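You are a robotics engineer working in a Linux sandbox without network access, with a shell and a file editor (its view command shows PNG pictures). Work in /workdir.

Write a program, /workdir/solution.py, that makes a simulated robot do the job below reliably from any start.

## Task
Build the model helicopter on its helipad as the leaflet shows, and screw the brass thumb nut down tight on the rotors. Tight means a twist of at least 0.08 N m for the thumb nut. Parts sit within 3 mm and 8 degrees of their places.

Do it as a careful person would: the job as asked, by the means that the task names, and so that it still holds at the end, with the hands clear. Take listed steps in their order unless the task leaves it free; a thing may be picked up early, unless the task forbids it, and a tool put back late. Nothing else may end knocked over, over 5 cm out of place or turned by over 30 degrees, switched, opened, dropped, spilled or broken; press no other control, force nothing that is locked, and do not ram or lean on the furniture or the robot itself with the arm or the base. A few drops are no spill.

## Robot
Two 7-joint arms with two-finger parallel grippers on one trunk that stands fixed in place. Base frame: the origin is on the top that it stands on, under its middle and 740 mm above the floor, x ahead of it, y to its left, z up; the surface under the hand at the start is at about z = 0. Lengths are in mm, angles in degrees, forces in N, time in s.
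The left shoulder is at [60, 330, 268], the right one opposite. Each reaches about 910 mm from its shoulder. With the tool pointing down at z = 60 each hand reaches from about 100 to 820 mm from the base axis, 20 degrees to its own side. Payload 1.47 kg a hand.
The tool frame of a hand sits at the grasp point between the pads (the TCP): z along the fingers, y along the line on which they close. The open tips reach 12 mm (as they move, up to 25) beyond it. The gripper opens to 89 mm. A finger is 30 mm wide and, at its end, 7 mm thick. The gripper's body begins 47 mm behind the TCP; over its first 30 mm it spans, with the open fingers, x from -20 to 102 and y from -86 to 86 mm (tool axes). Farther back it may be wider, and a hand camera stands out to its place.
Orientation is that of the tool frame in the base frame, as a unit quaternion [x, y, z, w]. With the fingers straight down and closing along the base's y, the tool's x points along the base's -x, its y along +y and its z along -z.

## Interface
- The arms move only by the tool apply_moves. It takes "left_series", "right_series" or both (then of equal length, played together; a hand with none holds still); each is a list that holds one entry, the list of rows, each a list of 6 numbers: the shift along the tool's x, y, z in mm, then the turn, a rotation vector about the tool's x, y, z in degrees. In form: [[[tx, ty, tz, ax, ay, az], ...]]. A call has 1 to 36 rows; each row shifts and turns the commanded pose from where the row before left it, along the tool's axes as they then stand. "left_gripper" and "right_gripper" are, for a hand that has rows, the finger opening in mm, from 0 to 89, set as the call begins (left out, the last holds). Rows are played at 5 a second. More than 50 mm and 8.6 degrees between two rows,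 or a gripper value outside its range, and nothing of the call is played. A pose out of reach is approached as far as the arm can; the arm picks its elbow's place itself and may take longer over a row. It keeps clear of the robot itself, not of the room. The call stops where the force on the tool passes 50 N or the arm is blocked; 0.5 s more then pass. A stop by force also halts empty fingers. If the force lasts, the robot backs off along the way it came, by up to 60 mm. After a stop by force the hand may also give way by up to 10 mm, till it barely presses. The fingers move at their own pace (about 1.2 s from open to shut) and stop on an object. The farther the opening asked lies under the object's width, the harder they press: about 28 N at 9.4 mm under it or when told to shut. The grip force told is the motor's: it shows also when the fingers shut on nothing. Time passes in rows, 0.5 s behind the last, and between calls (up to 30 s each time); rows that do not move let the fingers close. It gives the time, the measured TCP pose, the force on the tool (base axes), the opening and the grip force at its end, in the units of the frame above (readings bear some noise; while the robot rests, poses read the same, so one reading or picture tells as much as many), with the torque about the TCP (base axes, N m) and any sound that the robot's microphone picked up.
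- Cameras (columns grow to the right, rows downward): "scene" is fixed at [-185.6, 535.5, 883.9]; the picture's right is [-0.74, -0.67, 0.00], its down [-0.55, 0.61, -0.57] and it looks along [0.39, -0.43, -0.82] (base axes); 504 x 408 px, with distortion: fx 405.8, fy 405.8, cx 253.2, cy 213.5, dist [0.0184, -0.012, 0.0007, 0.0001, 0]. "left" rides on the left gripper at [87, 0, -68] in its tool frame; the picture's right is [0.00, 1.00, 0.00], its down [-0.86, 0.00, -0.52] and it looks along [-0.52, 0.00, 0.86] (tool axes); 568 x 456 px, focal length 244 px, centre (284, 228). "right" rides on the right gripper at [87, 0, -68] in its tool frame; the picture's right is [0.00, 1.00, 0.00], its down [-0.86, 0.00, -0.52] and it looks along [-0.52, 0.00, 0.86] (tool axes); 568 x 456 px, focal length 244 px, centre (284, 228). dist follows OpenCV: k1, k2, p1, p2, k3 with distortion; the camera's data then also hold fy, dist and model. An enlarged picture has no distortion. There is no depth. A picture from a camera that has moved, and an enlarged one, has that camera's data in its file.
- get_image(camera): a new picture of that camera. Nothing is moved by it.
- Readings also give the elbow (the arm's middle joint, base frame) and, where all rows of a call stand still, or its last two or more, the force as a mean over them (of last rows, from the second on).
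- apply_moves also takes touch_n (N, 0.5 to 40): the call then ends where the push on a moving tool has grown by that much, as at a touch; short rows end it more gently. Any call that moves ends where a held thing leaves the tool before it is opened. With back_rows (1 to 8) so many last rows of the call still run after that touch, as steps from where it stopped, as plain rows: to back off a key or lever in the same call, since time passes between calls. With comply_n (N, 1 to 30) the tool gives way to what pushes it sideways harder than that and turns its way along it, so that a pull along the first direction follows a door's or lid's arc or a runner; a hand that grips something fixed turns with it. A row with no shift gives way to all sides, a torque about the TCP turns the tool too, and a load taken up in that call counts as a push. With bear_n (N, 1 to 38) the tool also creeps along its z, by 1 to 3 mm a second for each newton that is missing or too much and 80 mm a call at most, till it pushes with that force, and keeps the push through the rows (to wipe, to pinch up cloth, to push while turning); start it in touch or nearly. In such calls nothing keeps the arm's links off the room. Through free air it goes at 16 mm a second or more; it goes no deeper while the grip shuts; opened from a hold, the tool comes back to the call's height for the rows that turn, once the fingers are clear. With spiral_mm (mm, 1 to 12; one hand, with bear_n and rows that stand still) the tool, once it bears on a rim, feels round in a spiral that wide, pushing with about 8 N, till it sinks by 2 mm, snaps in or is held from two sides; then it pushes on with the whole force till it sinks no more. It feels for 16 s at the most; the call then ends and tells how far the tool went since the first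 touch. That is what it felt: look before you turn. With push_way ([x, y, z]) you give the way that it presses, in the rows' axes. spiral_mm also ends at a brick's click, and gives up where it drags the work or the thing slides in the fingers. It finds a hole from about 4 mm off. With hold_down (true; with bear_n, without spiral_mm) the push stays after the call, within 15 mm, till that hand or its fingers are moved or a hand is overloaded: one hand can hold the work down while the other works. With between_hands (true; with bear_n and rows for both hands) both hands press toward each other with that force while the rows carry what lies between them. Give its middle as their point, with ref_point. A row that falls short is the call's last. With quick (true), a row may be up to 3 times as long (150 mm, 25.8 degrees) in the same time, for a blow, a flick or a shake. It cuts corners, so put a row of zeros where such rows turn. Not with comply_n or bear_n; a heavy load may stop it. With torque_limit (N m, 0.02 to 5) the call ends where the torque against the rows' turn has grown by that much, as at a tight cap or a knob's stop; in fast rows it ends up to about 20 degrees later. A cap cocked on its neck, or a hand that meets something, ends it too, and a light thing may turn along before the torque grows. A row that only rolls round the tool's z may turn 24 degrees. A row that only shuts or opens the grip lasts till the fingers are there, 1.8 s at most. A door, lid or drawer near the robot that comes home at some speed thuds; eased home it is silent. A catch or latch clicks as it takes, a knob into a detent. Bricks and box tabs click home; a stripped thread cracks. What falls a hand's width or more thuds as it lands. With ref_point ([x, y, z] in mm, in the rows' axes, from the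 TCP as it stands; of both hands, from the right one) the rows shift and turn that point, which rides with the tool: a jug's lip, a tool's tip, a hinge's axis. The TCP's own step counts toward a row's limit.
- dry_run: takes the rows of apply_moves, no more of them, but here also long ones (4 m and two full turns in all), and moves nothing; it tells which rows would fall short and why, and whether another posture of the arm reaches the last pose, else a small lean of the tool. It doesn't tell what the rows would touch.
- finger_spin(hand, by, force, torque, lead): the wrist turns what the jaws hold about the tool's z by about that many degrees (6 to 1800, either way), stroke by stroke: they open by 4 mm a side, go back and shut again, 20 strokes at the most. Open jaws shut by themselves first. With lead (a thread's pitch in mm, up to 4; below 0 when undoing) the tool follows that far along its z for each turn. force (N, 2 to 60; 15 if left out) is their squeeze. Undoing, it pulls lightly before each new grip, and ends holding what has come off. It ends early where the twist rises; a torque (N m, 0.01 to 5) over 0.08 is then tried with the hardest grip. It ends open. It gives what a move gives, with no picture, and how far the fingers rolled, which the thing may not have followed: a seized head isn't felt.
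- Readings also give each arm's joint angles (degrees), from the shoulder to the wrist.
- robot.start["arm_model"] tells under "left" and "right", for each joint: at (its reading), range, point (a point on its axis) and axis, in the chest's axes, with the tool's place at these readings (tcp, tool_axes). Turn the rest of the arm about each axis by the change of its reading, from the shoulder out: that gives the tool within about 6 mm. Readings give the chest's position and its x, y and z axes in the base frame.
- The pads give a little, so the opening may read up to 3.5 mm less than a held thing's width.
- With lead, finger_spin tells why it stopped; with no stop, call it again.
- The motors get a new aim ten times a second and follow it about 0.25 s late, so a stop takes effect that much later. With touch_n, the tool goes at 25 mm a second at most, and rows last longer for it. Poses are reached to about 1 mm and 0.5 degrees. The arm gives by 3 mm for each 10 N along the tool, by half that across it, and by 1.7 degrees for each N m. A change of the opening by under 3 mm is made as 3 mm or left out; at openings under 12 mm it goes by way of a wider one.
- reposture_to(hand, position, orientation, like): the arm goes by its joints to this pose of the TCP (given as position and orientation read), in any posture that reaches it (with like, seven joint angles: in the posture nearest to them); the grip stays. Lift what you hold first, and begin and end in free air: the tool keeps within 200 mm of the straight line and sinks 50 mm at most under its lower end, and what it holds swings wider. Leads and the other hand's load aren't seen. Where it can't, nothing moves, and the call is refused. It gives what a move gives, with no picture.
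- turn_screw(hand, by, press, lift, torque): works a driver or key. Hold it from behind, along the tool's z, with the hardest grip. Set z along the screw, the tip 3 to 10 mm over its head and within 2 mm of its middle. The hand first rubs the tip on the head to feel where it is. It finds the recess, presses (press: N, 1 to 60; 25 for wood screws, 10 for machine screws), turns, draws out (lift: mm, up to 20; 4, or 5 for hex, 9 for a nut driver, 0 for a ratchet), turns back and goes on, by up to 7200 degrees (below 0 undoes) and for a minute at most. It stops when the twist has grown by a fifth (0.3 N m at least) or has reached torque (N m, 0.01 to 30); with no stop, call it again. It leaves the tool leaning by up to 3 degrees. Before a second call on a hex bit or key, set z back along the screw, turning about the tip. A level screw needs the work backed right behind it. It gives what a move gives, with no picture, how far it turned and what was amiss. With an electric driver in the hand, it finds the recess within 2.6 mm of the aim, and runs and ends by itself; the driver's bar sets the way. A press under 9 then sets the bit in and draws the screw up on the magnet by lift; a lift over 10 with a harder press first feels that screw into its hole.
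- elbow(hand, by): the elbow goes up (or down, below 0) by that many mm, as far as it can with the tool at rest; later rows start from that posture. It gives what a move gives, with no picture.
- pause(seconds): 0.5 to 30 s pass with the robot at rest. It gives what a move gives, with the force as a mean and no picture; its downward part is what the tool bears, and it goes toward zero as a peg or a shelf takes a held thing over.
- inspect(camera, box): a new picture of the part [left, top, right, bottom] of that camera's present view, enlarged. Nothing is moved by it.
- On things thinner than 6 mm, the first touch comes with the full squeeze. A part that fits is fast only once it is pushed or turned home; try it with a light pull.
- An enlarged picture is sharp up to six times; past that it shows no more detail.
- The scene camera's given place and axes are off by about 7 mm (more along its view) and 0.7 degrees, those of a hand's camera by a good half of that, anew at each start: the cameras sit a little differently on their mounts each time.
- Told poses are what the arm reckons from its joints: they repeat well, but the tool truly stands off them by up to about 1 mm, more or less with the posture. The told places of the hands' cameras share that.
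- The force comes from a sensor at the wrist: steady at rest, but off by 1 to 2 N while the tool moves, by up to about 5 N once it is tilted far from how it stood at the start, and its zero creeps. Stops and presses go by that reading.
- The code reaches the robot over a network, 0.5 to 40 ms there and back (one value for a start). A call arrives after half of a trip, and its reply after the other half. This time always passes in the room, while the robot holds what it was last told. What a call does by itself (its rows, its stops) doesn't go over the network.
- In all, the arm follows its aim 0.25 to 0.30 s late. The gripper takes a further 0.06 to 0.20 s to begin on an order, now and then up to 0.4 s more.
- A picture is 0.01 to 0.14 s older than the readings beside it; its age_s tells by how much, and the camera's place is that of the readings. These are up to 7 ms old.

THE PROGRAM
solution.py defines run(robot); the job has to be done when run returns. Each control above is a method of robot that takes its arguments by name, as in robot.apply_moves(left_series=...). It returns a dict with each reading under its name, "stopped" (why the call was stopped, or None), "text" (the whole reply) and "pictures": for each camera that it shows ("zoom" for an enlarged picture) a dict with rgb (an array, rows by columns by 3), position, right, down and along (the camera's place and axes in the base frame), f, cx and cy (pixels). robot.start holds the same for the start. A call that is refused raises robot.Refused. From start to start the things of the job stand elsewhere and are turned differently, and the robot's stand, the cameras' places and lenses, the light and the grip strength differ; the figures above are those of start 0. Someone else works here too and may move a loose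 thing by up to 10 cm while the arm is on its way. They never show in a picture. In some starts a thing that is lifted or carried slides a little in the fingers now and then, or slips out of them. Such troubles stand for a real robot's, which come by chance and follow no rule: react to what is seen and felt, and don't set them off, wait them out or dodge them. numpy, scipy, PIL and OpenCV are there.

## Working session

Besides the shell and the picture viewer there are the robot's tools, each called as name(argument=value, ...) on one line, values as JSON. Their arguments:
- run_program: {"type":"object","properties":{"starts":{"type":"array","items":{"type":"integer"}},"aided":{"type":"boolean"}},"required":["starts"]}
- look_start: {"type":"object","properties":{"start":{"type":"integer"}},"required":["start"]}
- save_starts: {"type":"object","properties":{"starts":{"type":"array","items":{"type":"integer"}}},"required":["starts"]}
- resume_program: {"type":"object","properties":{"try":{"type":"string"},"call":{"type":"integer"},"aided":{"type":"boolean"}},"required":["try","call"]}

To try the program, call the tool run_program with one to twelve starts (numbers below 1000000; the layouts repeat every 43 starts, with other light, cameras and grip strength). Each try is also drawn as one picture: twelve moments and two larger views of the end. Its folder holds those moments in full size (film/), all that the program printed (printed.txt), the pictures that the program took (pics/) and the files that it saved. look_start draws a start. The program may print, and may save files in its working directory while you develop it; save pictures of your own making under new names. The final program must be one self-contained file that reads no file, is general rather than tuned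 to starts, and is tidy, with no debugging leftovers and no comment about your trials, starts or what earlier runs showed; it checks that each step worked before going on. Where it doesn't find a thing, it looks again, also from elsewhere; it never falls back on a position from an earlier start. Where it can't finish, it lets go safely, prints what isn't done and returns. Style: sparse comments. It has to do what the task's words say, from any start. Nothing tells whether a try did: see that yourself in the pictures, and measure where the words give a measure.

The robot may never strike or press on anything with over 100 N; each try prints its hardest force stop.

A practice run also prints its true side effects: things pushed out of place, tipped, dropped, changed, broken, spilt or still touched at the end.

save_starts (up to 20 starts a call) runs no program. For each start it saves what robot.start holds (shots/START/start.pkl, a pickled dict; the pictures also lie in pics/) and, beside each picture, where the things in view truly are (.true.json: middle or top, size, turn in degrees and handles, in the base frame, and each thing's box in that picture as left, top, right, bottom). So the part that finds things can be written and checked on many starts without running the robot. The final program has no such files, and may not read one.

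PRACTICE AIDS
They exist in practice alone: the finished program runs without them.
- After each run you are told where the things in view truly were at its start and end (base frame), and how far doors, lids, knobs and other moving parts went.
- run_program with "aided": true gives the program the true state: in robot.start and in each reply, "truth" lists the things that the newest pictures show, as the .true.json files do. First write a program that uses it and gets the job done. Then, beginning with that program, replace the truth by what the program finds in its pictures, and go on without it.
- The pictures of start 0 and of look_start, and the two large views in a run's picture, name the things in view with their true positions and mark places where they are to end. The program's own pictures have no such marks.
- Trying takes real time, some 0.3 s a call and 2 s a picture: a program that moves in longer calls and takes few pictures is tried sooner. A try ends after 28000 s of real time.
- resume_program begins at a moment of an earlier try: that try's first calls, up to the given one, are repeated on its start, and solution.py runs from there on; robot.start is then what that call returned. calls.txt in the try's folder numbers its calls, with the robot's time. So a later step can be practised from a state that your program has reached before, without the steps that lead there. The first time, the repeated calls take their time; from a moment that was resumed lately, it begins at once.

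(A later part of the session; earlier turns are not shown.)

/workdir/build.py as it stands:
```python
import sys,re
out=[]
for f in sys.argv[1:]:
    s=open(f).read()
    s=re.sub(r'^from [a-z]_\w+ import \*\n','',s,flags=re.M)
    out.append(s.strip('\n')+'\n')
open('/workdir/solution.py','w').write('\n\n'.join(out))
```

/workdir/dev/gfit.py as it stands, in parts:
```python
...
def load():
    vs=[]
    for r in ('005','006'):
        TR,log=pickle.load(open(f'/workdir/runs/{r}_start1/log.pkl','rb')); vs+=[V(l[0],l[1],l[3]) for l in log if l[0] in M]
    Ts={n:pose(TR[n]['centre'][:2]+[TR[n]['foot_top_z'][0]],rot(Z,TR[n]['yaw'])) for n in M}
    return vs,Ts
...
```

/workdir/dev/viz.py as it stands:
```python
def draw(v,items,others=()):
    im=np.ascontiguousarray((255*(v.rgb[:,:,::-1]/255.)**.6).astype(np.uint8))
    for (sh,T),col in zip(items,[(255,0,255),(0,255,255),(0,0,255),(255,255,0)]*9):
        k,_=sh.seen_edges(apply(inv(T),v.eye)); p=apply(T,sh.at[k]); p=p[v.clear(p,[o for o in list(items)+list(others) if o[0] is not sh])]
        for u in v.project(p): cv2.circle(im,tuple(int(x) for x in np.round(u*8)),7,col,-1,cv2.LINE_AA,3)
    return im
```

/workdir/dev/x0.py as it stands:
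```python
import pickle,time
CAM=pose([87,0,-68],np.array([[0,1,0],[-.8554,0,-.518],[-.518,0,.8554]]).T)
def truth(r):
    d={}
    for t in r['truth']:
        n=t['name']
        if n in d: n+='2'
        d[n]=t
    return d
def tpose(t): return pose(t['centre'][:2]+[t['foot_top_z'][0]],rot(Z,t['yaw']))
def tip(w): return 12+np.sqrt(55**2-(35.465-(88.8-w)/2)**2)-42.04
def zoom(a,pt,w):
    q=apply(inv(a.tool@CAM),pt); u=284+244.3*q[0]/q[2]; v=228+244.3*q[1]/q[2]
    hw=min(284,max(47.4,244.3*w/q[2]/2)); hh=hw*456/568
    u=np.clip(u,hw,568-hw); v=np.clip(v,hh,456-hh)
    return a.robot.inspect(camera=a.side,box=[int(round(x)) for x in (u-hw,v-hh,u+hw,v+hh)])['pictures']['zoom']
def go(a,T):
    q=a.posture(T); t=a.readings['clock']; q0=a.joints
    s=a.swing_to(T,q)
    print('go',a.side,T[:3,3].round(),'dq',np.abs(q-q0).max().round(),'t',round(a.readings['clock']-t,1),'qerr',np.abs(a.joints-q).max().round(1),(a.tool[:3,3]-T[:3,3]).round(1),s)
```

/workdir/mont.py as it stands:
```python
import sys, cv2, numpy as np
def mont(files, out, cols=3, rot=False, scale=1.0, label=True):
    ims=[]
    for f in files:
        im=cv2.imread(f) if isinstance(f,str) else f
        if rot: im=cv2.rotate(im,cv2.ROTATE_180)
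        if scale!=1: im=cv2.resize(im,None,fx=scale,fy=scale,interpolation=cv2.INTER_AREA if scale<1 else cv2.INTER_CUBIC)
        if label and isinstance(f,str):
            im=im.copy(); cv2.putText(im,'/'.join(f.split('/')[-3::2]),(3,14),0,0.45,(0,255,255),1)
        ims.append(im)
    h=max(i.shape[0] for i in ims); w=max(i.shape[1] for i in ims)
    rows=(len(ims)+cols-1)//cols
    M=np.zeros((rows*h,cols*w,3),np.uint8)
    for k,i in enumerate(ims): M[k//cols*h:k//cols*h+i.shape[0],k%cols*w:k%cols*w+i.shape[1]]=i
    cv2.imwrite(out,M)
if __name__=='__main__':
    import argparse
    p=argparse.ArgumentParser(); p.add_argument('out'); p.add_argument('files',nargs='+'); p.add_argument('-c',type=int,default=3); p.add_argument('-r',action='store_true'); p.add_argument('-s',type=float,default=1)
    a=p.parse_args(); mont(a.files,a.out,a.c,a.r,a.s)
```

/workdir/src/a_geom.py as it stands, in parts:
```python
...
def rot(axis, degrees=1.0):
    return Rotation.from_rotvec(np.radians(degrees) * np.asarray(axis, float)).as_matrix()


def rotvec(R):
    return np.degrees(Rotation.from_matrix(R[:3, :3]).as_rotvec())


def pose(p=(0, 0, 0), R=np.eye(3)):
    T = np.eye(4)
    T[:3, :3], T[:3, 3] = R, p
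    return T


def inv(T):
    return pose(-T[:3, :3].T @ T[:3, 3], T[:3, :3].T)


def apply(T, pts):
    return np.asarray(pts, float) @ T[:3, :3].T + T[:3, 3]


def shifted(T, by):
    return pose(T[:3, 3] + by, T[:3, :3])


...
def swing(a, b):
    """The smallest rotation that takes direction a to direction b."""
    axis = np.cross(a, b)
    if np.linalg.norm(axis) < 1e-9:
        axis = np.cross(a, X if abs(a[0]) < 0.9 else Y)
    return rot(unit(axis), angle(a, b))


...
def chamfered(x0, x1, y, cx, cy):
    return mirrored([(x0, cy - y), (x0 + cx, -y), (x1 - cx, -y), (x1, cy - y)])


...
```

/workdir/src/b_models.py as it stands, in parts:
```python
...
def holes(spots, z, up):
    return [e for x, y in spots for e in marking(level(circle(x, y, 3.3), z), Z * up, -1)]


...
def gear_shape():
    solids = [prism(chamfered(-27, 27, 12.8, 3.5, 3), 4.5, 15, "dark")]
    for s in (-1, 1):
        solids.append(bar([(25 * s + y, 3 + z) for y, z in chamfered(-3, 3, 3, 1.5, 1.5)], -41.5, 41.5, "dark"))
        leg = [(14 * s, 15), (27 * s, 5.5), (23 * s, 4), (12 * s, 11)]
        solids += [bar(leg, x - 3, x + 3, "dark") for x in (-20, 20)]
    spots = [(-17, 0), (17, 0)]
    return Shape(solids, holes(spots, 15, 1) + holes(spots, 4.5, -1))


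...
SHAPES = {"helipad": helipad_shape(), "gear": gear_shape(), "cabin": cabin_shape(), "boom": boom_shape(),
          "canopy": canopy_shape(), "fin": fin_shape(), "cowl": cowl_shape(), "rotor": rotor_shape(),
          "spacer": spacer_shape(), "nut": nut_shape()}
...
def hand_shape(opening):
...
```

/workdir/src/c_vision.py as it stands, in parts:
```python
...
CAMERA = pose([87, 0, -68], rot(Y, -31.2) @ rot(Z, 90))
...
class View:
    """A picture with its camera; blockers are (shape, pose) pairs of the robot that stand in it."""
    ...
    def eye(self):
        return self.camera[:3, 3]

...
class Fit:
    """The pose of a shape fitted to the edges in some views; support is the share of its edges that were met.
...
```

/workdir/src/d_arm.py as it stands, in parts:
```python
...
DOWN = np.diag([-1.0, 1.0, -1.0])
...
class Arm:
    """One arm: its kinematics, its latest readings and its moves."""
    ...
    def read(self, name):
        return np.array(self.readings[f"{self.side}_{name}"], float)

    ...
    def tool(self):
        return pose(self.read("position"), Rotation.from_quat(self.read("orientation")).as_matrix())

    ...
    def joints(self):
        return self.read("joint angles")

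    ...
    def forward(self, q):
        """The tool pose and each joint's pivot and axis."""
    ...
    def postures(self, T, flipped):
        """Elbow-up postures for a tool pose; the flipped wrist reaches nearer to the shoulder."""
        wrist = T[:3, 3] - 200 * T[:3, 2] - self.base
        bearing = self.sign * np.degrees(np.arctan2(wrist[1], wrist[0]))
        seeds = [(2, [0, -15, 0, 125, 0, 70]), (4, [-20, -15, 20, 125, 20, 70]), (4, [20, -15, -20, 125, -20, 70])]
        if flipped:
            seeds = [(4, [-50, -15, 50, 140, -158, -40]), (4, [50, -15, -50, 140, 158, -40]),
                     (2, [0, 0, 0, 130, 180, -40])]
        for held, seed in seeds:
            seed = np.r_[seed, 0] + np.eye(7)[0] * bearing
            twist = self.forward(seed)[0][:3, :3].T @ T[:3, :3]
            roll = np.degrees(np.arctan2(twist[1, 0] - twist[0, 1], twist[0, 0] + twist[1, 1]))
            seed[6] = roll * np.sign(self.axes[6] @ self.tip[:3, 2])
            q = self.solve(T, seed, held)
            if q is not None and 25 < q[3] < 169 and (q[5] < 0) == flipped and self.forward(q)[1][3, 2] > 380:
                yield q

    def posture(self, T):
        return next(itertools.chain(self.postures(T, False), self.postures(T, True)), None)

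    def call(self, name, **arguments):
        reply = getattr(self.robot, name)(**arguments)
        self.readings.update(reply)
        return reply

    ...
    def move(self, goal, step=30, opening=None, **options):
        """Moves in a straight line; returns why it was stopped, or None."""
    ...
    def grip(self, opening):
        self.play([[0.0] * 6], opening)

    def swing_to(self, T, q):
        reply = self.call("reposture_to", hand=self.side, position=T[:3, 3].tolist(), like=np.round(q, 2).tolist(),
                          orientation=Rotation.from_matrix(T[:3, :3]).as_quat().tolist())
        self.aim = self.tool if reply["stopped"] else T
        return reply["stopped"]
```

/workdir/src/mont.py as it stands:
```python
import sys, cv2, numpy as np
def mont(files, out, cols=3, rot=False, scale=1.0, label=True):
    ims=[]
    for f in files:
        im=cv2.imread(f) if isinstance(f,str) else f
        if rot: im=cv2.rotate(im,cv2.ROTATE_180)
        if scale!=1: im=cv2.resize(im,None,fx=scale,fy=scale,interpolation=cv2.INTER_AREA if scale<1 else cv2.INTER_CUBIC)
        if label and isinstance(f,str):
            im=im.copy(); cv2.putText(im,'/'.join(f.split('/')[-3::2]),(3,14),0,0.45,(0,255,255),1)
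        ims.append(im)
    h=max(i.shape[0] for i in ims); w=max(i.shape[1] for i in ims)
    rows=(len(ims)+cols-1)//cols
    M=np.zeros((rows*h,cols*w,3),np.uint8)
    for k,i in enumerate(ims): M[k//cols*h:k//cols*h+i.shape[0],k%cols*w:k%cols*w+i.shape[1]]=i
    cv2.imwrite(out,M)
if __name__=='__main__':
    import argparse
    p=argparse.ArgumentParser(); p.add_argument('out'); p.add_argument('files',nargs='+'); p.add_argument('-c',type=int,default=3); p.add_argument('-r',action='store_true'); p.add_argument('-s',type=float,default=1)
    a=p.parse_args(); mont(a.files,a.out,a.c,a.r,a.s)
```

View /workdir/start0/pics/000_scene.png

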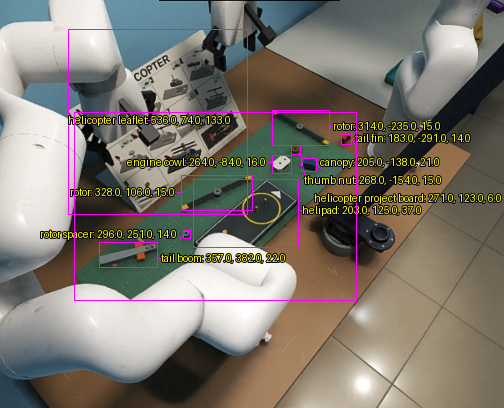

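```bash
cd /workdir && cat > t2.py <<'E'
NAMES={'helipad':'helipad','gear':'landing gear','cabin':'cabin','boom':'tail boom','canopy':'canopy','fin':'tail fin','cowl':'engine cowl','rotor':'rotor','rotor2':'rotor2','spacer':'rotor spacer','nut':'thumb nut'}
SHAPES['rotor2']=SHAPES['rotor']
CAB=pose([53,0,33]); BOOM=CAB@pose([-102,0,24])
PLACE={'gear':pose([50,0,18]),'cabin':CAB,'boom':BOOM,'canopy':CAB@pose([47,0,16]),'cowl':CAB@pose([-7,0,42]),'fin':BOOM@pose([-54.5,0,15]),
 'rotor':CAB@pose([-3,0,58]),'spacer':CAB@pose([-3,0,72]),'rotor2':CAB@pose([-3,0,84]),'nut':CAB@pose([-3,0,98])}
GR={'gear':(56,0,1.5,24),'cabin':(44,22,22,9),'boom':(21,10,3,9),'canopy':(39,-4,2,9),'cowl':(34,0,3,52),'fin':(14,3,3,9),'rotor':(22,0,2,52),'spacer':(16,0,2,38),'rotor2':(22,0,2,26),'nut':(26,0,3,12)}
def chunk(a,T1,q1=None):
    q0=a.joints; q1=a.posture(T1) if q1 is None else q1
    n=int(np.ceil(np.abs(q1-q0)[:6].max()/50))
    for i in range(1,n):
        q=q0+(q1-q0)*i/n; F=a.forward(q)[0]; a.swing_to(F,q)
    a.swing_to(T1,q1)
def view(a,p,w,held=()):
    return View(zoom(a,p,w),a.mount,[(hand_shape(round(a.width)),a.tool)]*0+list(held))
def camat(p,yaw,dist,lean=0):
    Rc=rot(Z,yaw)@rot(Y,lean)@DOWN
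    return pose(p-Rc@CAMERA[:3,2]*dist,Rc@CAMERA[:3,:3])@inv(CAMERA)
def rel(A,B):
    D=inv(A)@B; return D[:3,3].round(2),rotvec(D).round(2)
def run(robot):
    rd=dict(robot.start); L,R=Arm(robot,'left',rd),Arm(robot,'right',rd); T=truth(robot.start); log=[]
    P={k:tpose(T[v]) for k,v in NAMES.items()}
    park={'left':pose([330,430,280],rot(Z,180)@DOWN),'right':pose([330,-430,280],rot(Z,180)@DOWN)}
    chunk(R,park['right'])
    for a in (L,R):
        a.mount=np.eye(4); vs=[]; c=apply(P['helipad'],[0,0,18])
        for yaw in (180,95,270) if a is L else (180,90,265):
            G=camat(c,yaw,290)
            if a.posture(G) is None: print('no',yaw); continue
            chunk(a,G); vs.append(view(a,c,300))
        f=Fit(SHAPES['helipad'],P['helipad'],vs,[8,5,3,2,1.2,1],calibrate=True); a.mount=f.mount
        print(a.side,'pad',rel(P['helipad'],f.pose),f.support,'mount',rel(np.eye(4),f.mount)); a.pad=f.pose
        log.append(('cal',a.side,[v.rgb for v in vs]))
        chunk(a,park[a.side])
    built=[]
    for n,a in (('gear',L),('cabin',L),('boom',L),('canopy',L),('cowl',R),('fin',L),('rotor',L),('spacer',L),('rotor2',R),('nut',R)):
        b=R if a is L else L
        if np.linalg.norm(b.tool[:3,3]-park[b.side][:3,3])>20: chunk(b,park[b.side])
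        if n in('canopy','fin'): chunk(R,pose([330,-620,330],rot(Z,180)@DOWN))
        w,gx,gz,depth=GR[n]; sh=SHAPES[n]
        yaws={'cabin':(180,),'canopy':(180,),'spacer':range(0,360,30),'nut':range(0,360,30)}.get(n,(0,180))
        best=None
        for y in yaws:
          for py in ((0,180) if n in('gear','rotor','rotor2') else (0,90,180,270) if n in ('spacer','nut') else (0,)):
            g=pose([gx,0,gz+tip(w)],rot(Z,y)@DOWN); pl=PLACE[n]@pose(R=rot(Z,py))
            q1,q2=a.posture(P[n]@g),a.posture(a.pad@pl@g)
            if q1 is None or q2 is None: continue
            c=(q1[5]<0)*500+(q2[5]<0)*500+abs(q1[6])+abs(q2[6])
            if best is None or c<best[0]: best=c,g,pl,q1,q2
        _,g,pl,q1,q2=best
        print('==',n,a.side,q1.round(),q2.round(),round(rd['clock']))
        H=shifted(P[n]@g,Z*170); chunk(a,H,next(a.postures(H,q1[5]<0))); a.grip(w+16)
        vs=[view(a,apply(P[n],sh.middle),sh.radius*2+30)]
        a.move(shifted(P[n]@g,Z*(40 if n!='cabin' else 70))); vs.append(view(a,apply(P[n],sh.middle),sh.radius*2+30))
        f=Fit(sh,P[n],vs,[4,3,2,1.2,.8],spread=(5,5,1,1,1,10)); print(' found',rel(P[n],f.pose),round(f.support,2))
        G=f.pose@g; G=pose(G[:3,3],swing(G[:3,2],-Z)@G[:3,:3])
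        a.move(shifted(G,Z*15)); s=a.move(G,10); a.grip(0); held=inv(a.tool)@f.pose; held[1,3]=0
        print(' grip',s,a.width)
        a.move(shifted(G,Z*200))
        goal=a.pad@pl@inv(held)
        H=shifted(goal,Z*(depth+90)); chunk(a,H,next(a.postures(H,q2[5]<0)))
        stack=[(SHAPES[k],a.pad@p) for k,p in built]
        v=view(a,apply(a.tool@held,sh.middle),sh.radius*2+20)
        v.blockers=[(hand_shape(round(a.width)),a.tool)]
        f=Fit(sh,a.tool@held,[v],[3,2,1.2,.8,.6],spread=(5,1,5,1,5,1),axes=a.tool[:3,:3])
        print(' inhand',rel(held,inv(a.tool)@f.pose),round(f.support,2)); held=inv(a.tool)@f.pose
        log.append((n,'held',v.rgb,draw(v,[(sh,f.pose)])))
        v=view(a,apply(a.pad,[30,0,30]),220,[(sh,a.tool@held),(hand_shape(round(a.width)),a.tool)])
        f=Fit(SHAPES['helipad'],a.pad,[v],[3,2,1.2,.8],spread=(5,5,.3,.1,.1,3),others=stack)
        print(' pad',rel(a.pad,f.pose),round(f.support,2)); a.pad=f.pose
        log.append((n,'pad',v.rgb,draw(v,[(SHAPES['helipad'],a.pad)]+stack)))
        goal=a.pad@pl@inv(held)
        a.move(shifted(goal,Z*(depth+6)),15)
        err=a.aim[:3,3]-a.tool[:3,3]; print(' err',err.round(2)); err[2]=0; goal=shifted(goal,err)
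        v=view(a,apply(a.pad@pl,sh.middle),sh.radius*2+40)
        log.append((n,'hover',v.rgb,draw(v,[(sh,a.tool@held),(SHAPES['helipad'],a.pad)]+stack)))
        s=a.move(shifted(goal,-Z*3),3,touch_n=6)
        print(' down',s,rel(a.pad@pl,a.tool@held),a.read('ft_force'))
        if n!='nut':
            s=a.move(shifted(a.aim,-Z*6),1.5,touch_n=15)
            print(' press',s,rel(a.pad@pl,a.tool@held),a.read('ft_force'))
        else:
            for i in range(4):
                r=a.call('finger_spin',hand=a.side,by=720,lead=1.0,torque=0.12); print(r['text'][:600]); a.aim=a.tool
                print(rel(a.pad@pl,a.tool@held),[t for t in r.get('truth',[]) if 'nut' in t['name']])
                v=view(a,apply(a.pad@pl,sh.middle),120); log.append((n,'spin',v.rgb,v.rgb[:,:,::-1]))
        a.grip(w+14); a.move(shifted(a.aim,Z*(depth+30)),20)
        built.append((n,pl))
        v=view(a,apply(a.pad@pl,sh.middle),sh.radius*2+40); stack=[(SHAPES[k],a.pad@p) for k,p in built]
        f=Fit(sh,a.pad@pl,[v],[3,2,1.2,.8],spread=(.5,.5,5,1,1,5),others=stack[:-1]); print(' after',rel(a.pad@pl,f.pose),round(f.support,2))
        log.append((n,'after',v.rgb,draw(v,stack[::-1])))
        a.move(shifted(a.aim,Z*max(1,260-a.aim[2,3])))
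        pickle.dump(log,open('log.pkl','wb'))
E
python3 build.py src/a_geom.py src/b_models.py src/c_vision.py src/d_arm.py dev/x0.py dev/viz.py t2.py
```

```text
(no output)
```

run_program(starts=[1], aided=true)

```text
start 1: the program crashed; ended at 75 s after 54 calls; force stops 0; side effects: cabin is still touched; picture: runs/011_start1/film.png
truly, at the start (base frame, mm): helipad middle [217.0, 5.0, 37.0], turned -90.0 degrees; landing gear middle [334.0, 117.0, 16.0], turned -136.0 degrees; cabin middle [265.0, 307.0, 63.0], turned -90.0 degrees; canopy middle [228.0, -342.0, 21.0], turned -113.0 degrees; tail boom middle [352.0, 297.0, 20.0], turned 86.0 degrees; tail fin middle [270.0, -395.0, 17.0], turned -12.0 degrees; engine cowl middle [281.0, -185.0, 16.0], turned -104.0 degrees; rotor middle [420.0, 55.0, 15.0], turned -84.0 degrees; rotor middle [350.0, -235.0, 15.0], turned -90.0 degrees; rotor spacer middle [183.0, 319.0, 14.0], turned 176.0 degrees; thumb nut middle [287.0, -287.0, 15.0], turned 158.0 degrees; helicopter leaflet middle [555.0, 5.0, 133.0], turned -90.0 degrees; helicopter project board middle [285.0, 5.0, 6.0], turned -90.0 degrees
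truly, at the end (base frame, mm): helipad middle [217.0, 5.0, 37.0], turned -90.0 degrees; landing gear middle [217.0, -45.0, 34.0], turned 90.0 degrees; cabin middle [408.0, 108.0, 319.0], turned -115.0 degrees; canopy middle [228.0, -342.0, 21.0], turned -113.0 degrees; tail boom middle [352.0, 297.0, 20.0], turned 86.0 degrees; tail fin middle [270.0, -395.0, 17.0], turned -12.0 degrees; engine cowl middle [281.0, -185.0, 16.0], turned -104.0 degrees; rotor middle [420.0, 55.0, 15.0], turned -84.0 degrees; rotor middle [350.0, -235.0, 15.0], turned -90.0 degrees; rotor spacer middle [183.0, 319.0, 14.0], turned 176.0 degrees; thumb nut middle [287.0, -287.0, 15.0], turned 158.0 degrees; helicopter leaflet middle [555.0, 5.0, 133.0], turned -90.0 degrees; helicopter project board middle [285.0, 5.0, 6.0], turned -90.0 degrees
) 0.8992612264478705 mount (array([ 0.54, -1.09, -0.76]), array([ 0.04, -0.08, -0.07]))
right pad (array([-0.42, -0.18,  1.4 ]), array([ 0.1 ,  0.08, -0.24])) 0.8446141156386675 mount (array([-0.08, -1.71, -1.01]), array([-0.16,  0.01,  0.  ]))
== gear left [ 38.   2.   0. 154.  -0.  24.  82.] [ 68.   8.   0. 142.  -0.  30. -23.] 34
 found (array([ 0.89, -0.28, -0.96]), array([-0.02, -0.1 ,  0.18])) 0.77
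 grip None 56.0
 inhand (array([-1.46,  0.55, -0.16]), array([0.1 , 0.06, 0.04])) 0.72
 pad (array([-0.14, -0.01,  0.05]), array([-0.01, -0.02,  0.04])) 0.94
 err [-0.28  0.61  0.09]
 down stopped in row 12 (left hand): the force on the tool changed by as much as was asked; the commanded pose now lies on the row's line, as far along as the tool got (array([-0.57, -0.07,  0.51]), array([ 0.01, -0.09, -0.13])) [0.  0.3 0.1]
 press stopped in row 4 (left hand): the force on the tool changed by as much as was asked; the commanded pose now lies on the row's line, as far along as the tool got (array([-0.57, -0.07,  0.51]), array([ 0.01, -0.09, -0.13])) [0.1 0.4 0.7]
 after (array([-0.31, -0.03,  0.76]), array([-0.39, -0.51, -0.31])) 0.68
== cabin left [ -79.  -11.   83.  152. -158.  -31.   75.] [ 69.   6.   0. 136.  -0.  38. -21.] 60
 found (array([ 1.21, -1.01, -0.67]), array([-0.13,  0.01, -0.1 ])) 0.9
 grip None 44.0
Traceback (most recent call last):
  File "solution.py", line 634, in run
    H=shifted(goal,Z*(depth+90)); chunk(a,H,next(a.postures(H,q2[5]<0)))
                                  ~~~~~^^^^^^^^^^^^^^^^^^^^^^^^^^^^^^^^^
  File "solution.py", line 584, in chunk
    q=q0+(q1-q0)*i/n; F=a.forward(q)[0]; a.swing_to(F,q)
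                                         ~~~~~~~~~~^^^^^
  File "solution.py", line 538, in swing_to
    reply = self.call("reposture_to", hand=self.side, position=T[:3, 3].tolist(), like=np.round(q, 2).tolist(),
  File "solution.py", line 508, in call
    reply = getattr(self.robot, name)(**arguments)
Refused: it found no way there; nothing moved
```

```bash
cd /workdir && tail -8 runs/011_start1/calls.txt | cut -c1-400; python3 - <<'E'
import pickle,sys
sys.path.insert(0,'src')
from mont import mont
log=pickle.load(open('runs/011_start1/log.pkl','rb'))
mont([l[3] for l in log if l[0]!='cal'],'tmp/a.png',2)
s=pickle.load(open('shots/1/start.pkl','rb'))
print(s['arm_model']['left']['range'])
E
```

```text
46 66.7 s inspect
47 68.1 s apply_moves
48 68.1 s inspect
49 69.2 s apply_moves
50 70.1 s apply_moves
51 72.0 s apply_moves
52 73.9 s apply_moves
53 75.4 s reposture_to
[[-175.0, 175.0], [-116.0, 118.0], [-175.0, 175.0], [-3.0, 181.0], [-175.0, 175.0], [-95.0, 178.0], [-175.0, 175.0]]
```

View /workdir/tmp/a.png

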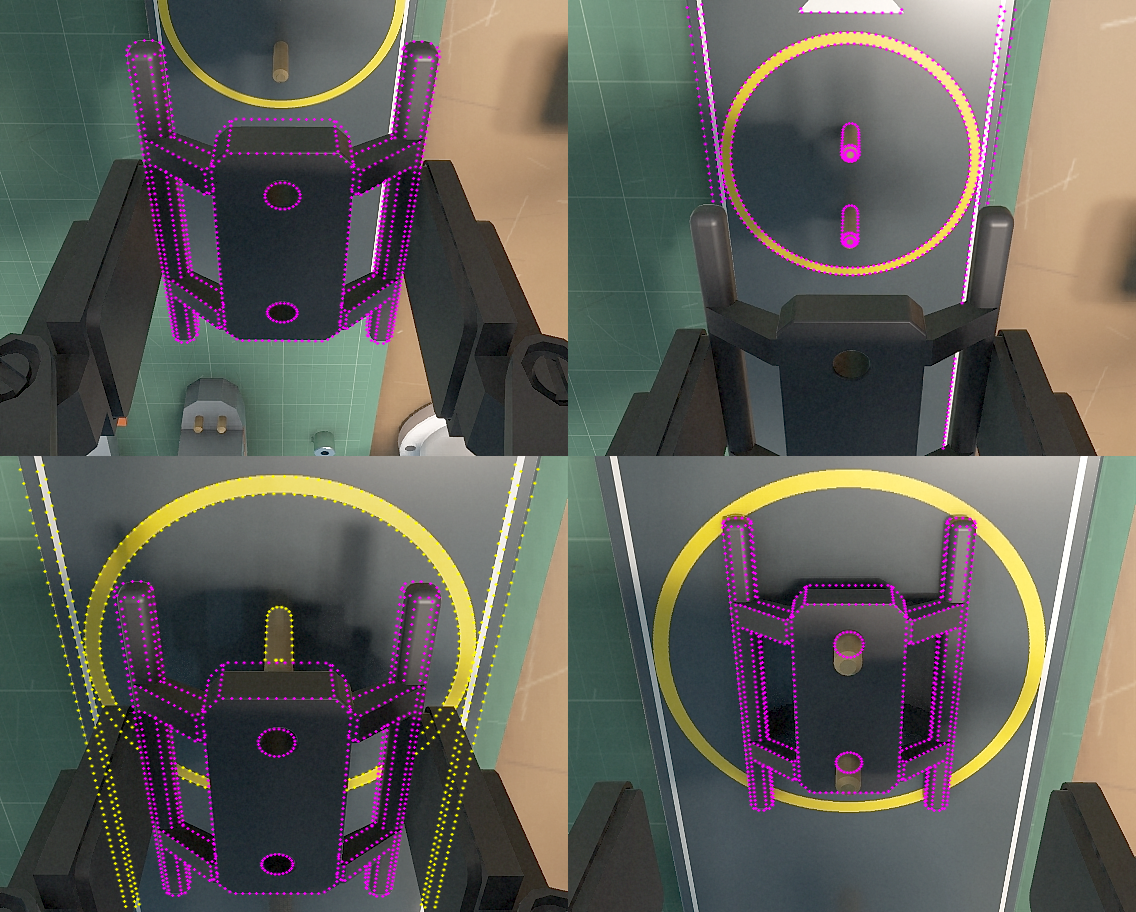

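```bash
cd /workdir && cat > t3.py <<'E'
def run(robot):
    rd=dict(robot.start); 
    print(rd.keys())
    s0=pickle.load(open('/workdir/shots/1/start.pkl','rb')) if 'arm_model' not in rd else rd
    robot.start['arm_model']=s0['arm_model']
    L,R=Arm(robot,'left',rd),Arm(robot,'right',rd); a=L
    qa=a.joints; Ta=a.tool; print(qa)
    Tb=pose([217,-70,190],rot(Z,90)@DOWN); qb=a.posture(Tb); print(qb)
    def attempt(q1,n):
        q0=a.joints
        for i in range(1,n+1):
            q=q0+(q1-q0)*i/n; F=a.forward(q)[0]; t=rd['clock']
            try: a.swing_to(F,q); print(n,i,F[:3,3].round(),F[:3,2].round(2),q.round(),a.joints.round(),round(rd['clock']-t,1))
            except robot.Refused as e: print(n,i,F[:3,3].round(),F[:3,2].round(2),q.round(),'REFUSED',e); 
        return np.abs(a.joints-q1).max()<20
    for n in (4,1,2,3,5,8):
        attempt(qb,n); attempt(qa,n)
E
python3 build.py src/a_geom.py src/d_arm.py dev/x0.py t3.py
```

```text
(no output)
```

resume_program(try="011_start1", call=52)

```text
start 1: the program ran to its end; ended at 113 s after 46 calls; force stops 0; side effects: cabin is still touched; picture: runs/012_start1/film.png
truly, at the start (base frame, mm): helipad middle [217.0, 5.0, 37.0], turned -90.0 degrees; landing gear middle [334.0, 117.0, 16.0], turned -136.0 degrees; cabin middle [265.0, 307.0, 63.0], turned -90.0 degrees; canopy middle [228.0, -342.0, 21.0], turned -113.0 degrees; tail boom middle [352.0, 297.0, 20.0], turned 86.0 degrees; tail fin middle [270.0, -395.0, 17.0], turned -12.0 degrees; engine cowl middle [281.0, -185.0, 16.0], turned -104.0 degrees; rotor middle [420.0, 55.0, 15.0], turned -84.0 degrees; rotor middle [350.0, -235.0, 15.0], turned -90.0 degrees; rotor spacer middle [183.0, 319.0, 14.0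], turned 176.0 degrees; thumb nut middle [287.0, -287.0, 15.0], turned 158.0 degrees; helicopter leaflet middle [555.0, 5.0, 133.0], turned -90.0 degrees; helicopter project board middle [285.0, 5.0, 6.0], turned -90.0 degrees
truly, at the end (base frame, mm): helipad middle [217.0, 5.0, 37.0], turned -90.0 degrees; landing gear middle [217.0, -45.0, 34.0], turned 90.0 degrees; cabin middle [264.0, 312.0, 257.0], turned -90.0 degrees; canopy middle [228.0, -342.0, 21.0], turned -113.0 degrees; tail boom middle [352.0, 297.0, 20.0], turned 86.0 degrees; tail fin middle [270.0, -395.0, 17.0], turned -12.0 degrees; engine cowl middle [281.0, -185.0, 16.0], turned -104.0 degrees; rotor middle [420.0, 55.0, 15.0], turned -84.0 degrees; rotor middle [350.0, -235.0, 15.0], turned -90.0 degrees; rotor spacer middle [183.0, 319.0, 14.0], turned 176.0 degrees; thumb nut middle [287.0, -287.0, 15.0], turned 158.0 degrees; helicopter project board middle [285.0, 5.0, 6.0], turned -90.0 degrees; helicopter leaflet middle [555.0, 5.0, 133.0], turned -90.0 degrees
   37.] 1.0
5 2 [403.  90. 316.] [ 0.55 -0.48 -0.68] [ -23.  -28.   30.  135. -119.  -42.   44.] [ -22.  -28.   30.  135. -119.  -42.   44.] 1.0
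5 3 [368. 152. 280.] [ 0.42 -0.35 -0.84] [ -33.  -31.   34.  135. -131.  -53.   51.] [ -32.  -31.   33.  136. -132.  -52.   51.] 1.0
5 4 [321. 220. 256.] [ 0.24 -0.18 -0.95] [ -43.  -33.   37.  136. -144.  -63.   58.] [ -42.  -33.   37.  136. -144.  -63.   58.] 1.0
5 5 [264. 284. 253.] [ 0. -0. -1.] [ -53.  -36.   41.  136. -156.  -74.   65.] [ -52.  -36.   41.  136. -157.  -73.   65.] 1.0
8 1 [349. 182. 268.] [ 0.35 -0.28 -0.9 ] [ -37.  -32.   36.  136. -137.  -57.   55.] [ -37.  -32.   36.  135. -137.  -57.   55.] 1.1
8 2 [406.  84. 321.] [ 0.56 -0.49 -0.67] [ -22.  -28.   30.  135. -117.  -41.   44.] [ -22.  -28.   30.  135. -118.  -41.   44.] 1.1
8 3 [442.  16. 380.] [ 0.69 -0.56 -0.45] [ -7. -24.  25. 134. -98. -25.  33.] [ -7. -24.  25. 134. -98. -25.  33.] 1.2
8 4 [464. -22. 410.] [ 0.77 -0.51 -0.38] [  8. -20.  20. 133. -78.  -9.  22.] [  8. -20.  21. 133. -79.  -9.  23.] 1.1
8 5 [467. -44. 391.] [ 0.77 -0.41 -0.48] [ 23. -17.  15. 132. -59.   7.  11.] [ 23. -16.  15. 132. -60.   7.  12.] 1.1
8 6 [432. -62. 329.] [ 0.65 -0.3  -0.7 ] [ 38. -13.  10. 131. -39.  24.   0.] [ 34. -13.  14. 131. -38.  23.  -0.] 1.2
8 7 [348. -75. 251.] [ 0.37 -0.18 -0.91] [ 53.  -9.   5. 130. -20.  40. -11.] [ 52.  -9.   7. 130. -20.  40. -10.] 1.1
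8 8 [217. -70. 190.] [ 0. -0. -1.] [ 69.  -5.   0. 129.   0.  56. -21.] [ 58.  -5.  10. 129.   1.  56. -22.] 1.3
8 1 [348. -74. 250.] [ 0.38 -0.17 -0.91] [ 44.  -9.  14. 130. -18.  40. -11.] [ 43.  -9.  15. 130. -18.  40. -12.] 1.1
8 2 [433. -62. 326.] [ 0.66 -0.29 -0.7 ] [ 30. -13.  18. 131. -38.  24.  -0.] [ 30. -13.  18. 131. -38.  23.  -1.] 1.1
8 3 [468. -45. 385.] [ 0.78 -0.39 -0.49] [ 17. -17.  22. 132. -58.   7.  10.] [ 16. -17.  22. 132. -58.   8.  10.] 1.1
8 4 [467. -23. 401.] [ 0.78 -0.49 -0.39] [  3. -20.  26. 133. -78.  -9.  21.] [  1. -21.  27. 134. -74. -10.  18.] 1.1
8 5 [445.  15. 372.] [ 0.7  -0.54 -0.47] [-11. -24.  29. 134. -97. -25.  32.] [-10. -24.  29. 134. -97. -24.  32.] 1.2
8 6 [408.  84. 315.] [ 0.56 -0.48 -0.68] [ -25.  -28.   33.  135. -117.  -41.   43.] [ -24.  -28.   32.  135. -117.  -41.   43.] 1.1
8 7 [349. 182. 264.] [ 0.34 -0.27 -0.9 ] [ -39.  -32.   37.  136. -137.  -57.   54.] [ -38.  -32.   37.  136. -137.  -57.   54.] 1.2
8 8 [264. 284. 253.] [ 0. -0. -1.] [ -53.  -36.   41.  136. -156.  -74.   65.] [ -52.  -36.   40.  137. -156.  -73.   65.] 1.1
```

```bash
cd /workdir && head -32 runs/012_start1/printed.txt | cut -c1-200
```

```text
dict_keys(['stopped', 'text', 'clock', 'left_position', 'left_orientation', 'left_ft_force', 'left_ft_torque', 'left_gripper_width', 'left_finger_force', 'left_joint angles', 'left_elbow', 'right_posi
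[ -52.7  -35.8   40.8  136.5 -156.4  -73.5   65.1]
[ 6.85825453e+01 -5.00688562e+00  0.00000000e+00  1.29115015e+02
  1.36877799e-03  5.58878251e+01 -2.14250365e+01]
4 1 [406.  84. 321.] [ 0.56 -0.49 -0.67] [ -22.  -28.   31.  135. -117.  -41.   43.] [ -22.  -28.   31.  134. -118.  -41.   44.] 1.5
4 2 [464. -22. 410.] [ 0.77 -0.51 -0.38] [  8. -20.  20. 133. -78.  -9.  22.] REFUSED it found no way there; nothing moved
4 3 [432. -63. 329.] [ 0.65 -0.3  -0.7 ] [ 38. -13.  10. 131. -39.  24.   0.] REFUSED it found no way there; nothing moved
4 4 [217. -70. 190.] [ 0. -0. -1.] [ 69.  -5.   0. 129.   0.  56. -21.] REFUSED it found no way there; nothing moved
4 1 [381. 130. 292.] [ 0.47 -0.4  -0.79] [ -30.  -30.   33.  135. -127.  -49.   49.] [ -29.  -30.   33.  135. -128.  -49.   50.] 1.1
4 2 [349. 182. 268.] [ 0.35 -0.28 -0.9 ] [ -38.  -32.   36.  135. -137.  -57.   55.] [ -38.  -32.   36.  135. -137.  -58.   55.] 0.9
4 3 [309. 235. 254.] [ 0.19 -0.14 -0.97] [ -45.  -34.   38.  136. -147.  -65.   60.] [ -45.  -34.   38.  136. -147.  -66.   60.] 0.9
4 4 [264. 284. 253.] [ 0. -0. -1.] [ -53.  -36.   41.  136. -156.  -74.   65.] [ -52.  -36.   40.  137. -156.  -73.   65.] 1.0
1 1 [217. -70. 190.] [ 0. -0. -1.] [ 69.  -5.   0. 129.   0.  56. -21.] REFUSED it found no way there; nothing moved
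1 1 [264. 284. 253.] [ 0. -0. -1.] [ -53.  -36.   41.  136. -156.  -74.   65.] [ -52.  -36.   40.  137. -156.  -73.   65.] 0.7
2 1 [464. -22. 409.] [ 0.77 -0.51 -0.38] [  8. -20.  20. 133. -78.  -9.  22.] REFUSED it found no way there; nothing moved
2 2 [217. -70. 190.] [ 0. -0. -1.] [ 69.  -5.   0. 129.   0.  56. -21.] REFUSED it found no way there; nothing moved
2 1 [264. 284. 253.] [ 0. -0. -1.] [ -52.  -36.   41.  137. -156.  -73.   65.] [ -52.  -36.   40.  137. -156.  -73.   65.] 0.8
2 2 [264. 284. 253.] [ 0. -0. -1.] [ -53.  -36.   41.  136. -156.  -74.   65.] [ -52.  -36.   40.  137. -156.  -73.   65.] 0.8
3 1 [432.  35. 362.] [ 0.65 -0.55 -0.51] [ -12.  -25.   27.  134. -104.  -30.   36.] [ -12.  -25.   27.  134. -105.  -30.   38.] 1.7
3 2 [460. -51. 373.] [ 0.75 -0.38 -0.55] [ 28. -15.  14. 132. -52.  13.   7.] REFUSED it found no way there; nothing moved
3 3 [217. -70. 190.] [ 0. -0. -1.] [ 69.  -5.   0. 129.   0.  56. -21.] REFUSED it found no way there; nothing moved
3 1 [395. 103. 307.] [ 0.52 -0.45 -0.72] [ -25.  -29.   32.  135. -122.  -45.   47.] [ -25.  -29.   31.  135. -122.  -45.   46.] 1.2
3 2 [340. 194. 263.] [ 0.31 -0.25 -0.92] [ -39.  -32.   36.  136. -139.  -59.   56.] [ -39.  -32.   36.  136. -139.  -59.   56.] 1.1
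3 3 [264. 284. 253.] [ 0. -0. -1.] [ -53.  -36.   41.  136. -156.  -73.   65.] [ -53.  -36.   41.  136. -157.  -74.   66.] 1.1
5 1 [387. 120. 297.] [ 0.49 -0.42 -0.76] [ -28.  -29.   33.  135. -125.  -48.   48.] [ -28.  -29.   33.  135. -126.  -48.   48.] 1.3
5 2 [448.   6. 389.] [ 0.71 -0.56 -0.43] [ -4. -23.  25. 133. -94. -22.  31.] [ -3. -23.  24. 134. -94. -21.  30.] 1.4
5 3 [468. -41. 398.] [ 0.78 -0.43 -0.45] [ 20. -17.  16. 132. -63.   4.  13.] REFUSED it found no way there; nothing moved
5 4 [405. -69. 298.] [ 0.55 -0.26 -0.79] [ 44. -11.   8. 131. -31.  30.  -4.] REFUSED it found no way there; nothing moved
5 5 [217. -70. 190.] [ 0. -0. -1.] [ 69.  -5.   0. 129.   0.  56. -21.] REFUSED it found no way there; nothing moved
5 1 [428.  41. 356.] [ 0.64 -0.55 -0.53] [ -13.  -26.   27.  134. -106.  -32.   37.] [ -12.  -26.   26.  134. -106.  -32.   37.] 1.0
5 2 [403.  90. 316.] [ 0.55 -0.48 -0.68] [ -23.  -28.   30.  135. -119.  -42.   44.] [ -22.  -28.   30.  135. -119.  -42.   44.] 1.0
5 3 [368. 152. 280.] [ 0.42 -0.35 -0.84] [ -33.  -31.   34.  135. -131.  -53.   51.] [ -32.  -31.   33.  136. -132.  -52.   51.] 1.0
```

```bash
cd /workdir && python3 - <<'E'
s=open('t2.py').read()
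a=s.index('def chunk'); b=s.index('def view')
s=s[:a]+'''def chunk(a,T1,q1=None):
    q0=a.joints; q1=a.posture(T1) if q1 is None else q1
    n=max(1,int(np.ceil(np.abs(q1-q0)[:6].max()/50))); done=0; step=1/n
    while done<1-1e-6:
        t=min(1,done+step); q=q0+(q1-q0)*t
        try:
            a.swing_to(T1 if t>1-1e-6 else a.forward(q)[0],q); done=t
        except a.robot.Refused:
            print('refused',q.round()); step/=2
            if step<0.02: raise
'''+s[b:]
open('t2.py','w').write(s)
s=open('src/b_models.py').read()
s=s.replace('chamfered(-27, 27, 12.8, 3.5, 3), 4.5, 15','chamfered(-27, 27, 12.8, 3.5, 3), 7, 15').replace('holes(spots, 4.5, -1)','holes(spots, 7, -1)')
open('src/b_models.py','w').write(s)
E
python3 build.py src/a_geom.py src/b_models.py src/c_vision.py src/d_arm.py dev/x0.py dev/viz.py t2.py
```

```text
(no output)
```

run_program(starts=[1], aided=true)

```text
start 1: the program crashed; ended at 118 s after 93 calls; force stops 0; side effects: none; picture: runs/013_start1/film.png
truly, at the start (base frame, mm): helipad middle [217.0, 5.0, 37.0], turned -90.0 degrees; landing gear middle [334.0, 117.0, 16.0], turned -136.0 degrees; cabin middle [265.0, 307.0, 63.0], turned -90.0 degrees; canopy middle [228.0, -342.0, 21.0], turned -113.0 degrees; tail boom middle [352.0, 297.0, 20.0], turned 86.0 degrees; tail fin middle [270.0, -395.0, 17.0], turned -12.0 degrees; engine cowl middle [281.0, -185.0, 16.0], turned -104.0 degrees; rotor middle [420.0, 55.0, 15.0], turned -84.0 degrees; rotor middle [350.0, -235.0, 15.0], turned -90.0 degrees; rotor spacer middle [183.0, 319.0, 14.0], turned 176.0 degrees; thumb nut middle [287.0, -287.0, 15.0], turned 158.0 degrees; helicopter leaflet middle [555.0, 5.0, 133.0], turned -90.0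 degrees; helicopter project board middle [285.0, 5.0, 6.0], turned -90.0 degrees
truly, at the end (base frame, mm): helipad middle [217.0, 5.0, 37.0], turned -90.0 degrees; landing gear middle [217.0, -45.0, 34.0], turned 90.0 degrees; cabin middle [217.0, -48.0, 96.0], turned -90.0 degrees; canopy middle [228.0, -342.0, 21.0], turned -113.0 degrees; tail boom middle [217.0, 53.0, 77.0], turned -90.0 degrees; tail fin middle [270.0, -395.0, 17.0], turned -12.0 degrees; engine cowl middle [281.0, -185.0, 16.0], turned -104.0 degrees; rotor middle [420.0, 55.0, 15.0], turned -84.0 degrees; rotor middle [350.0, -235.0, 15.0], turned -90.0 degrees; rotor spacer middle [183.0, 319.0, 14.0], turned 176.0 degrees; thumb nut middle [287.0, -287.0, 15.0], turned 158.0 degrees; helicopter project board middle [285.0, 5.0, 6.0], turned -90.0 degrees; helicopter leaflet middle [555.0, 5.0, 133.0], turned -90.0 degrees; tray middle [160.0, -760.0, 15.0], turned -90.0 degrees
as far along as the tool got (array([-0.74,  0.35,  0.56]), array([0.19, 0.32, 0.04])) [-0.1  0.7  0.4]
 press stopped in row 4 (left hand): the force on the tool changed by as much as was asked; the commanded pose now lies on the row's line, as far along as the tool got (array([-0.74,  0.35,  0.56]), array([0.19, 0.32, 0.04])) [0.1 0.8 0.8]
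 after (array([-0.21,  0.14,  0.88]), array([-0.13, -0.42, -0.17])) 0.7
== cabin left [ -79.  -11.   83.  152. -158.  -31.   75.] [ 69.   6.   0. 136.  -0.  38. -21.] 59
 found (array([ 0.99, -1.12, -0.65]), array([-0.14, -0.04, -0.1 ])) 0.91
 grip None 44.0
refused [  8. -20.  20. 133. -78.  -9.  22.]
 inhand (array([ 0.14, -0.17,  0.12]), array([-0.19, -0.29, -0.18])) 0.87
 pad (array([-0.24, -0.15, -0.05]), array([0.  , 0.01, 0.05])) 0.96
 err [ 0.15  0.05 -0.93]
 down stopped in row 7 (left hand): the force on the tool changed by as much as was asked; the commanded pose now lies on the row's line, as far along as the tool got (array([0.26, 0.2 , 0.98]), array([-0.28, -0.15, -0.18])) [0.  0.4 0.3]
 press None (array([0.86, 0.6 , 1.08]), array([-0.28, -0.15, -0.18])) [-0.8  4.1 11.9]
 after (array([1.09, 0.13, 0.96]), array([-0.16, -0.27, -0.15])) 0.87
== boom left [  5.  -8.   0. 165.  -0.  24.  91.] [ 61. -14.   0. 157.  -0.  37. -29.] 92
 found (array([-0.61,  0.36, -1.26]), array([ 0.26,  0.33, -0.62])) 0.95
 grip None 21.2
 inhand (array([1.41, 0.06, 0.62]), array([ 0.01,  0.03, -0.95])) 0.81
 pad (array([ 0.52, -0.1 ,  0.04]), array([ 0.  , -0.01, -0.02])) 0.8
 err [ 0.06  0.21 -0.19]
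 down stopped in row 7 (left hand): the force on the tool changed by as much as was asked; the commanded pose now lies on the row's line, as far along as the tool got (array([-0.01, -0.24,  0.93]), array([-0.01,  0.25, -0.17])) [-0.2 -0.2  0.2]
 press stopped in row 4 (left hand): the force on the tool changed by as much as was asked; the commanded pose now lies on the row's line, as far along as the tool got (array([0.19, 0.06, 0.73]), array([-0.01,  0.25, -0.17])) [-0.2  0.   0. ]
 after (array([-0.1 , -0.19,  0.43]), array([-0.12,  0.36, -0.04])) 0.9
Traceback (most recent call last):
  File "solution.py", line 627, in run
    _,g,pl,q1,q2=best
    ^^^^^^^^^^^^
TypeError: cannot unpack non-iterable NoneType object
```

```bash
cd /workdir && head -3 runs/013_start1/printed.txt; tail -3 runs/013_start1/calls.txt; python3 - <<'E'
s=open('t2.py').read()
a=s.index('    chunk(R,park'); b=s.index('    built=[]')
s=s[:a]+'''    L.mount=pose([0.54,-1.09,-0.76],rot([0.04,-0.08,-0.07])); R.mount=pose([-0.08,-1.71,-1.01],rot([-.16,.01,0]))
    L.pad=R.pad=shifted(P['helipad'],Z*1)
'''+s[b:]
s=s.replace("    built=[]","    built=[(k,PLACE[k]) for k in ('gear','cabin','boom')]").replace("('gear',L),('cabin',L),('boom',L),('canopy',L),('cowl',R),('fin',L)","('canopy',R),('cowl',R),('fin',R)")
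s=s.replace("        if n in('canopy','fin'): chunk(R,pose([330,-620,330],rot(Z,180)@DOWN))\n","")
s=s.replace("rd=dict(robot.start); L,R","s0=pickle.load(open('/workdir/shots/1/start.pkl','rb')); robot.start['arm_model']=s0['arm_model']; import json; robot.start['truth']=json.load(open('/workdir/shots/1/pics/000_scene.true.json'))['things']\n    rd=dict(robot.start); L,R")
s=s.replace("H=shifted(P[n]@g,Z*170)","H=shifted(P[n]@g,Z*130)").replace("a.move(shifted(G,Z*200))","a.move(shifted(G,Z*150))")
open('t2b.py','w').write(s)
E
python3 build.py src/a_geom.py src/b_models.py src/c_vision.py src/d_arm.py dev/x0.py dev/viz.py t2b.py
```

```text
left pad (array([ 0.69, -0.98, -1.62]), array([ 0.04,  0.08, -0.15])) 0.8992922275346039 mount (array([ 0.46, -1.  , -0.68]), array([ 0.06, -0.06, -0.06]))
right pad (array([-0.41, -0.19,  1.39]), array([ 0.06,  0.09, -0.24])) 0.8374639416781979 mount (array([ 0.12, -1.72, -0.98]), array([-0.15, -0.03, -0.02]))
== gear left [ 38.   2.   0. 154.  -0.  24.  82.] [ 68.   8.   0. 142.  -0.  30. -23.] 33
90 114.8 s inspect
91 116.4 s apply_moves
92 117.8 s reposture_to
```

resume_program(try="013_start1", call=93, aided=true)

```text
refused: call: 1 to 92 in that try
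```

resume_program(try="013_start1", call=92, aided=true)

```text
start 1: the program crashed; ended at 128 s after 12 calls; force stops 0; side effects: none; picture: runs/014_start1/film.png
truly, at the start (base frame, mm): helipad middle [217.0, 5.0, 37.0], turned -90.0 degrees; landing gear middle [334.0, 117.0, 16.0], turned -136.0 degrees; cabin middle [265.0, 307.0, 63.0], turned -90.0 degrees; canopy middle [228.0, -342.0, 21.0], turned -113.0 degrees; tail boom middle [352.0, 297.0, 20.0], turned 86.0 degrees; tail fin middle [270.0, -395.0, 17.0], turned -12.0 degrees; engine cowl middle [281.0, -185.0, 16.0], turned -104.0 degrees; rotor middle [420.0, 55.0, 15.0], turned -84.0 degrees; rotor middle [350.0, -235.0, 15.0], turned -90.0 degrees; rotor spacer middle [183.0, 319.0, 14.0], turned 176.0 degrees; thumb nut middle [287.0, -287.0, 15.0], turned 158.0 degrees; helicopter leaflet middle [555.0, 5.0, 133.0], turned -90.0 degrees; helicopter project board middle [285.0, 5.0, 6.0], turned -90.0 degrees
truly, at the end (base frame, mm): helipad middle [217.0, 5.0, 37.0], turned -90.0 degrees; landing gear middle [217.0, -45.0, 34.0], turned 90.0 degrees; cabin middle [217.0, -48.0, 96.0], turned -90.0 degrees; canopy middle [228.0, -342.0, 21.0], turned -113.0 degrees; tail boom middle [217.0, 54.0, 77.0], turned -90.0 degrees; tail fin middle [270.0, -395.0, 17.0], turned -12.0 degrees; engine cowl middle [281.0, -185.0, 16.0], turned -104.0 degrees; rotor middle [420.0, 55.0, 15.0], turned -84.0 degrees; rotor middle [350.0, -235.0, 15.0], turned -90.0 degrees; thumb nut middle [287.0, -287.0, 15.0], turned 158.0 degrees; helicopter project board middle [285.0, 5.0, 6.0], turned -90.0 degrees; helicopter leaflet middle [555.0, 5.0, 133.0], turned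 -90.0 degrees
== canopy right [ -78.  -10.   66.  161. -158.  -25.  -99.] [ 57. -21.   0. 165.  -0.  36. 147.] 121
refused [ -55.  -33.   35.  153. -158.  -57. -104.]
refused [ -55.  -33.   35.  153. -158.  -57. -104.]
refused [ -55.  -33.   35.  153. -158.  -57. -104.]
refused [ -55.  -33.   35.  153. -158.  -57. -104.]
Traceback (most recent call last):
  File "solution.py", line 620, in run
    H=shifted(P[n]@g,Z*130); chunk(a,H,next(a.postures(H,q1[5]<0))); a.grip(w+16)
                             ~~~~~^^^^^^^^^^^^^^^^^^^^^^^^^^^^^^^^^
  File "solution.py", line 586, in chunk
    a.swing_to(T1 if t>1-1e-6 else a.forward(q)[0],q); done=t
    ~~~~~~~~~~^^^^^^^^^^^^^^^^^^^^^^^^^^^^^^^^^^^^^^^
  File "solution.py", line 538, in swing_to
    reply = self.call("reposture_to", hand=self.side, position=T[:3, 3].tolist(), like=np.round(q, 2).tolist(),
  File "solution.py", line 508, in call
    reply = getattr(self.robot, name)(**arguments)
Refused: it found no way there; nothing moved
```

```bash
cd /workdir && sed -i 's/self.forward(q)\[1\]\[3, 2\] > 380/self.forward(q)[1][3, 2] > 300/' src/d_arm.py && python3 - <<'E'
s=open('t2b.py').read()
s=s.replace("('canopy',R),('cowl',R),('fin',R)","('canopy',L),('cowl',R),('fin',R)")
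s=s.replace("        w,gx,gz,depth=GR[n]","        if n=='canopy': chunk(R,pose([330,-620,330],rot(Z,180)@DOWN))\n        w,gx,gz,depth=GR[n]")
open('t2b.py','w').write(s)
E
python3 build.py src/a_geom.py src/b_models.py src/c_vision.py src/d_arm.py dev/x0.py dev/viz.py t2b.py
```

```text
(no output)
```

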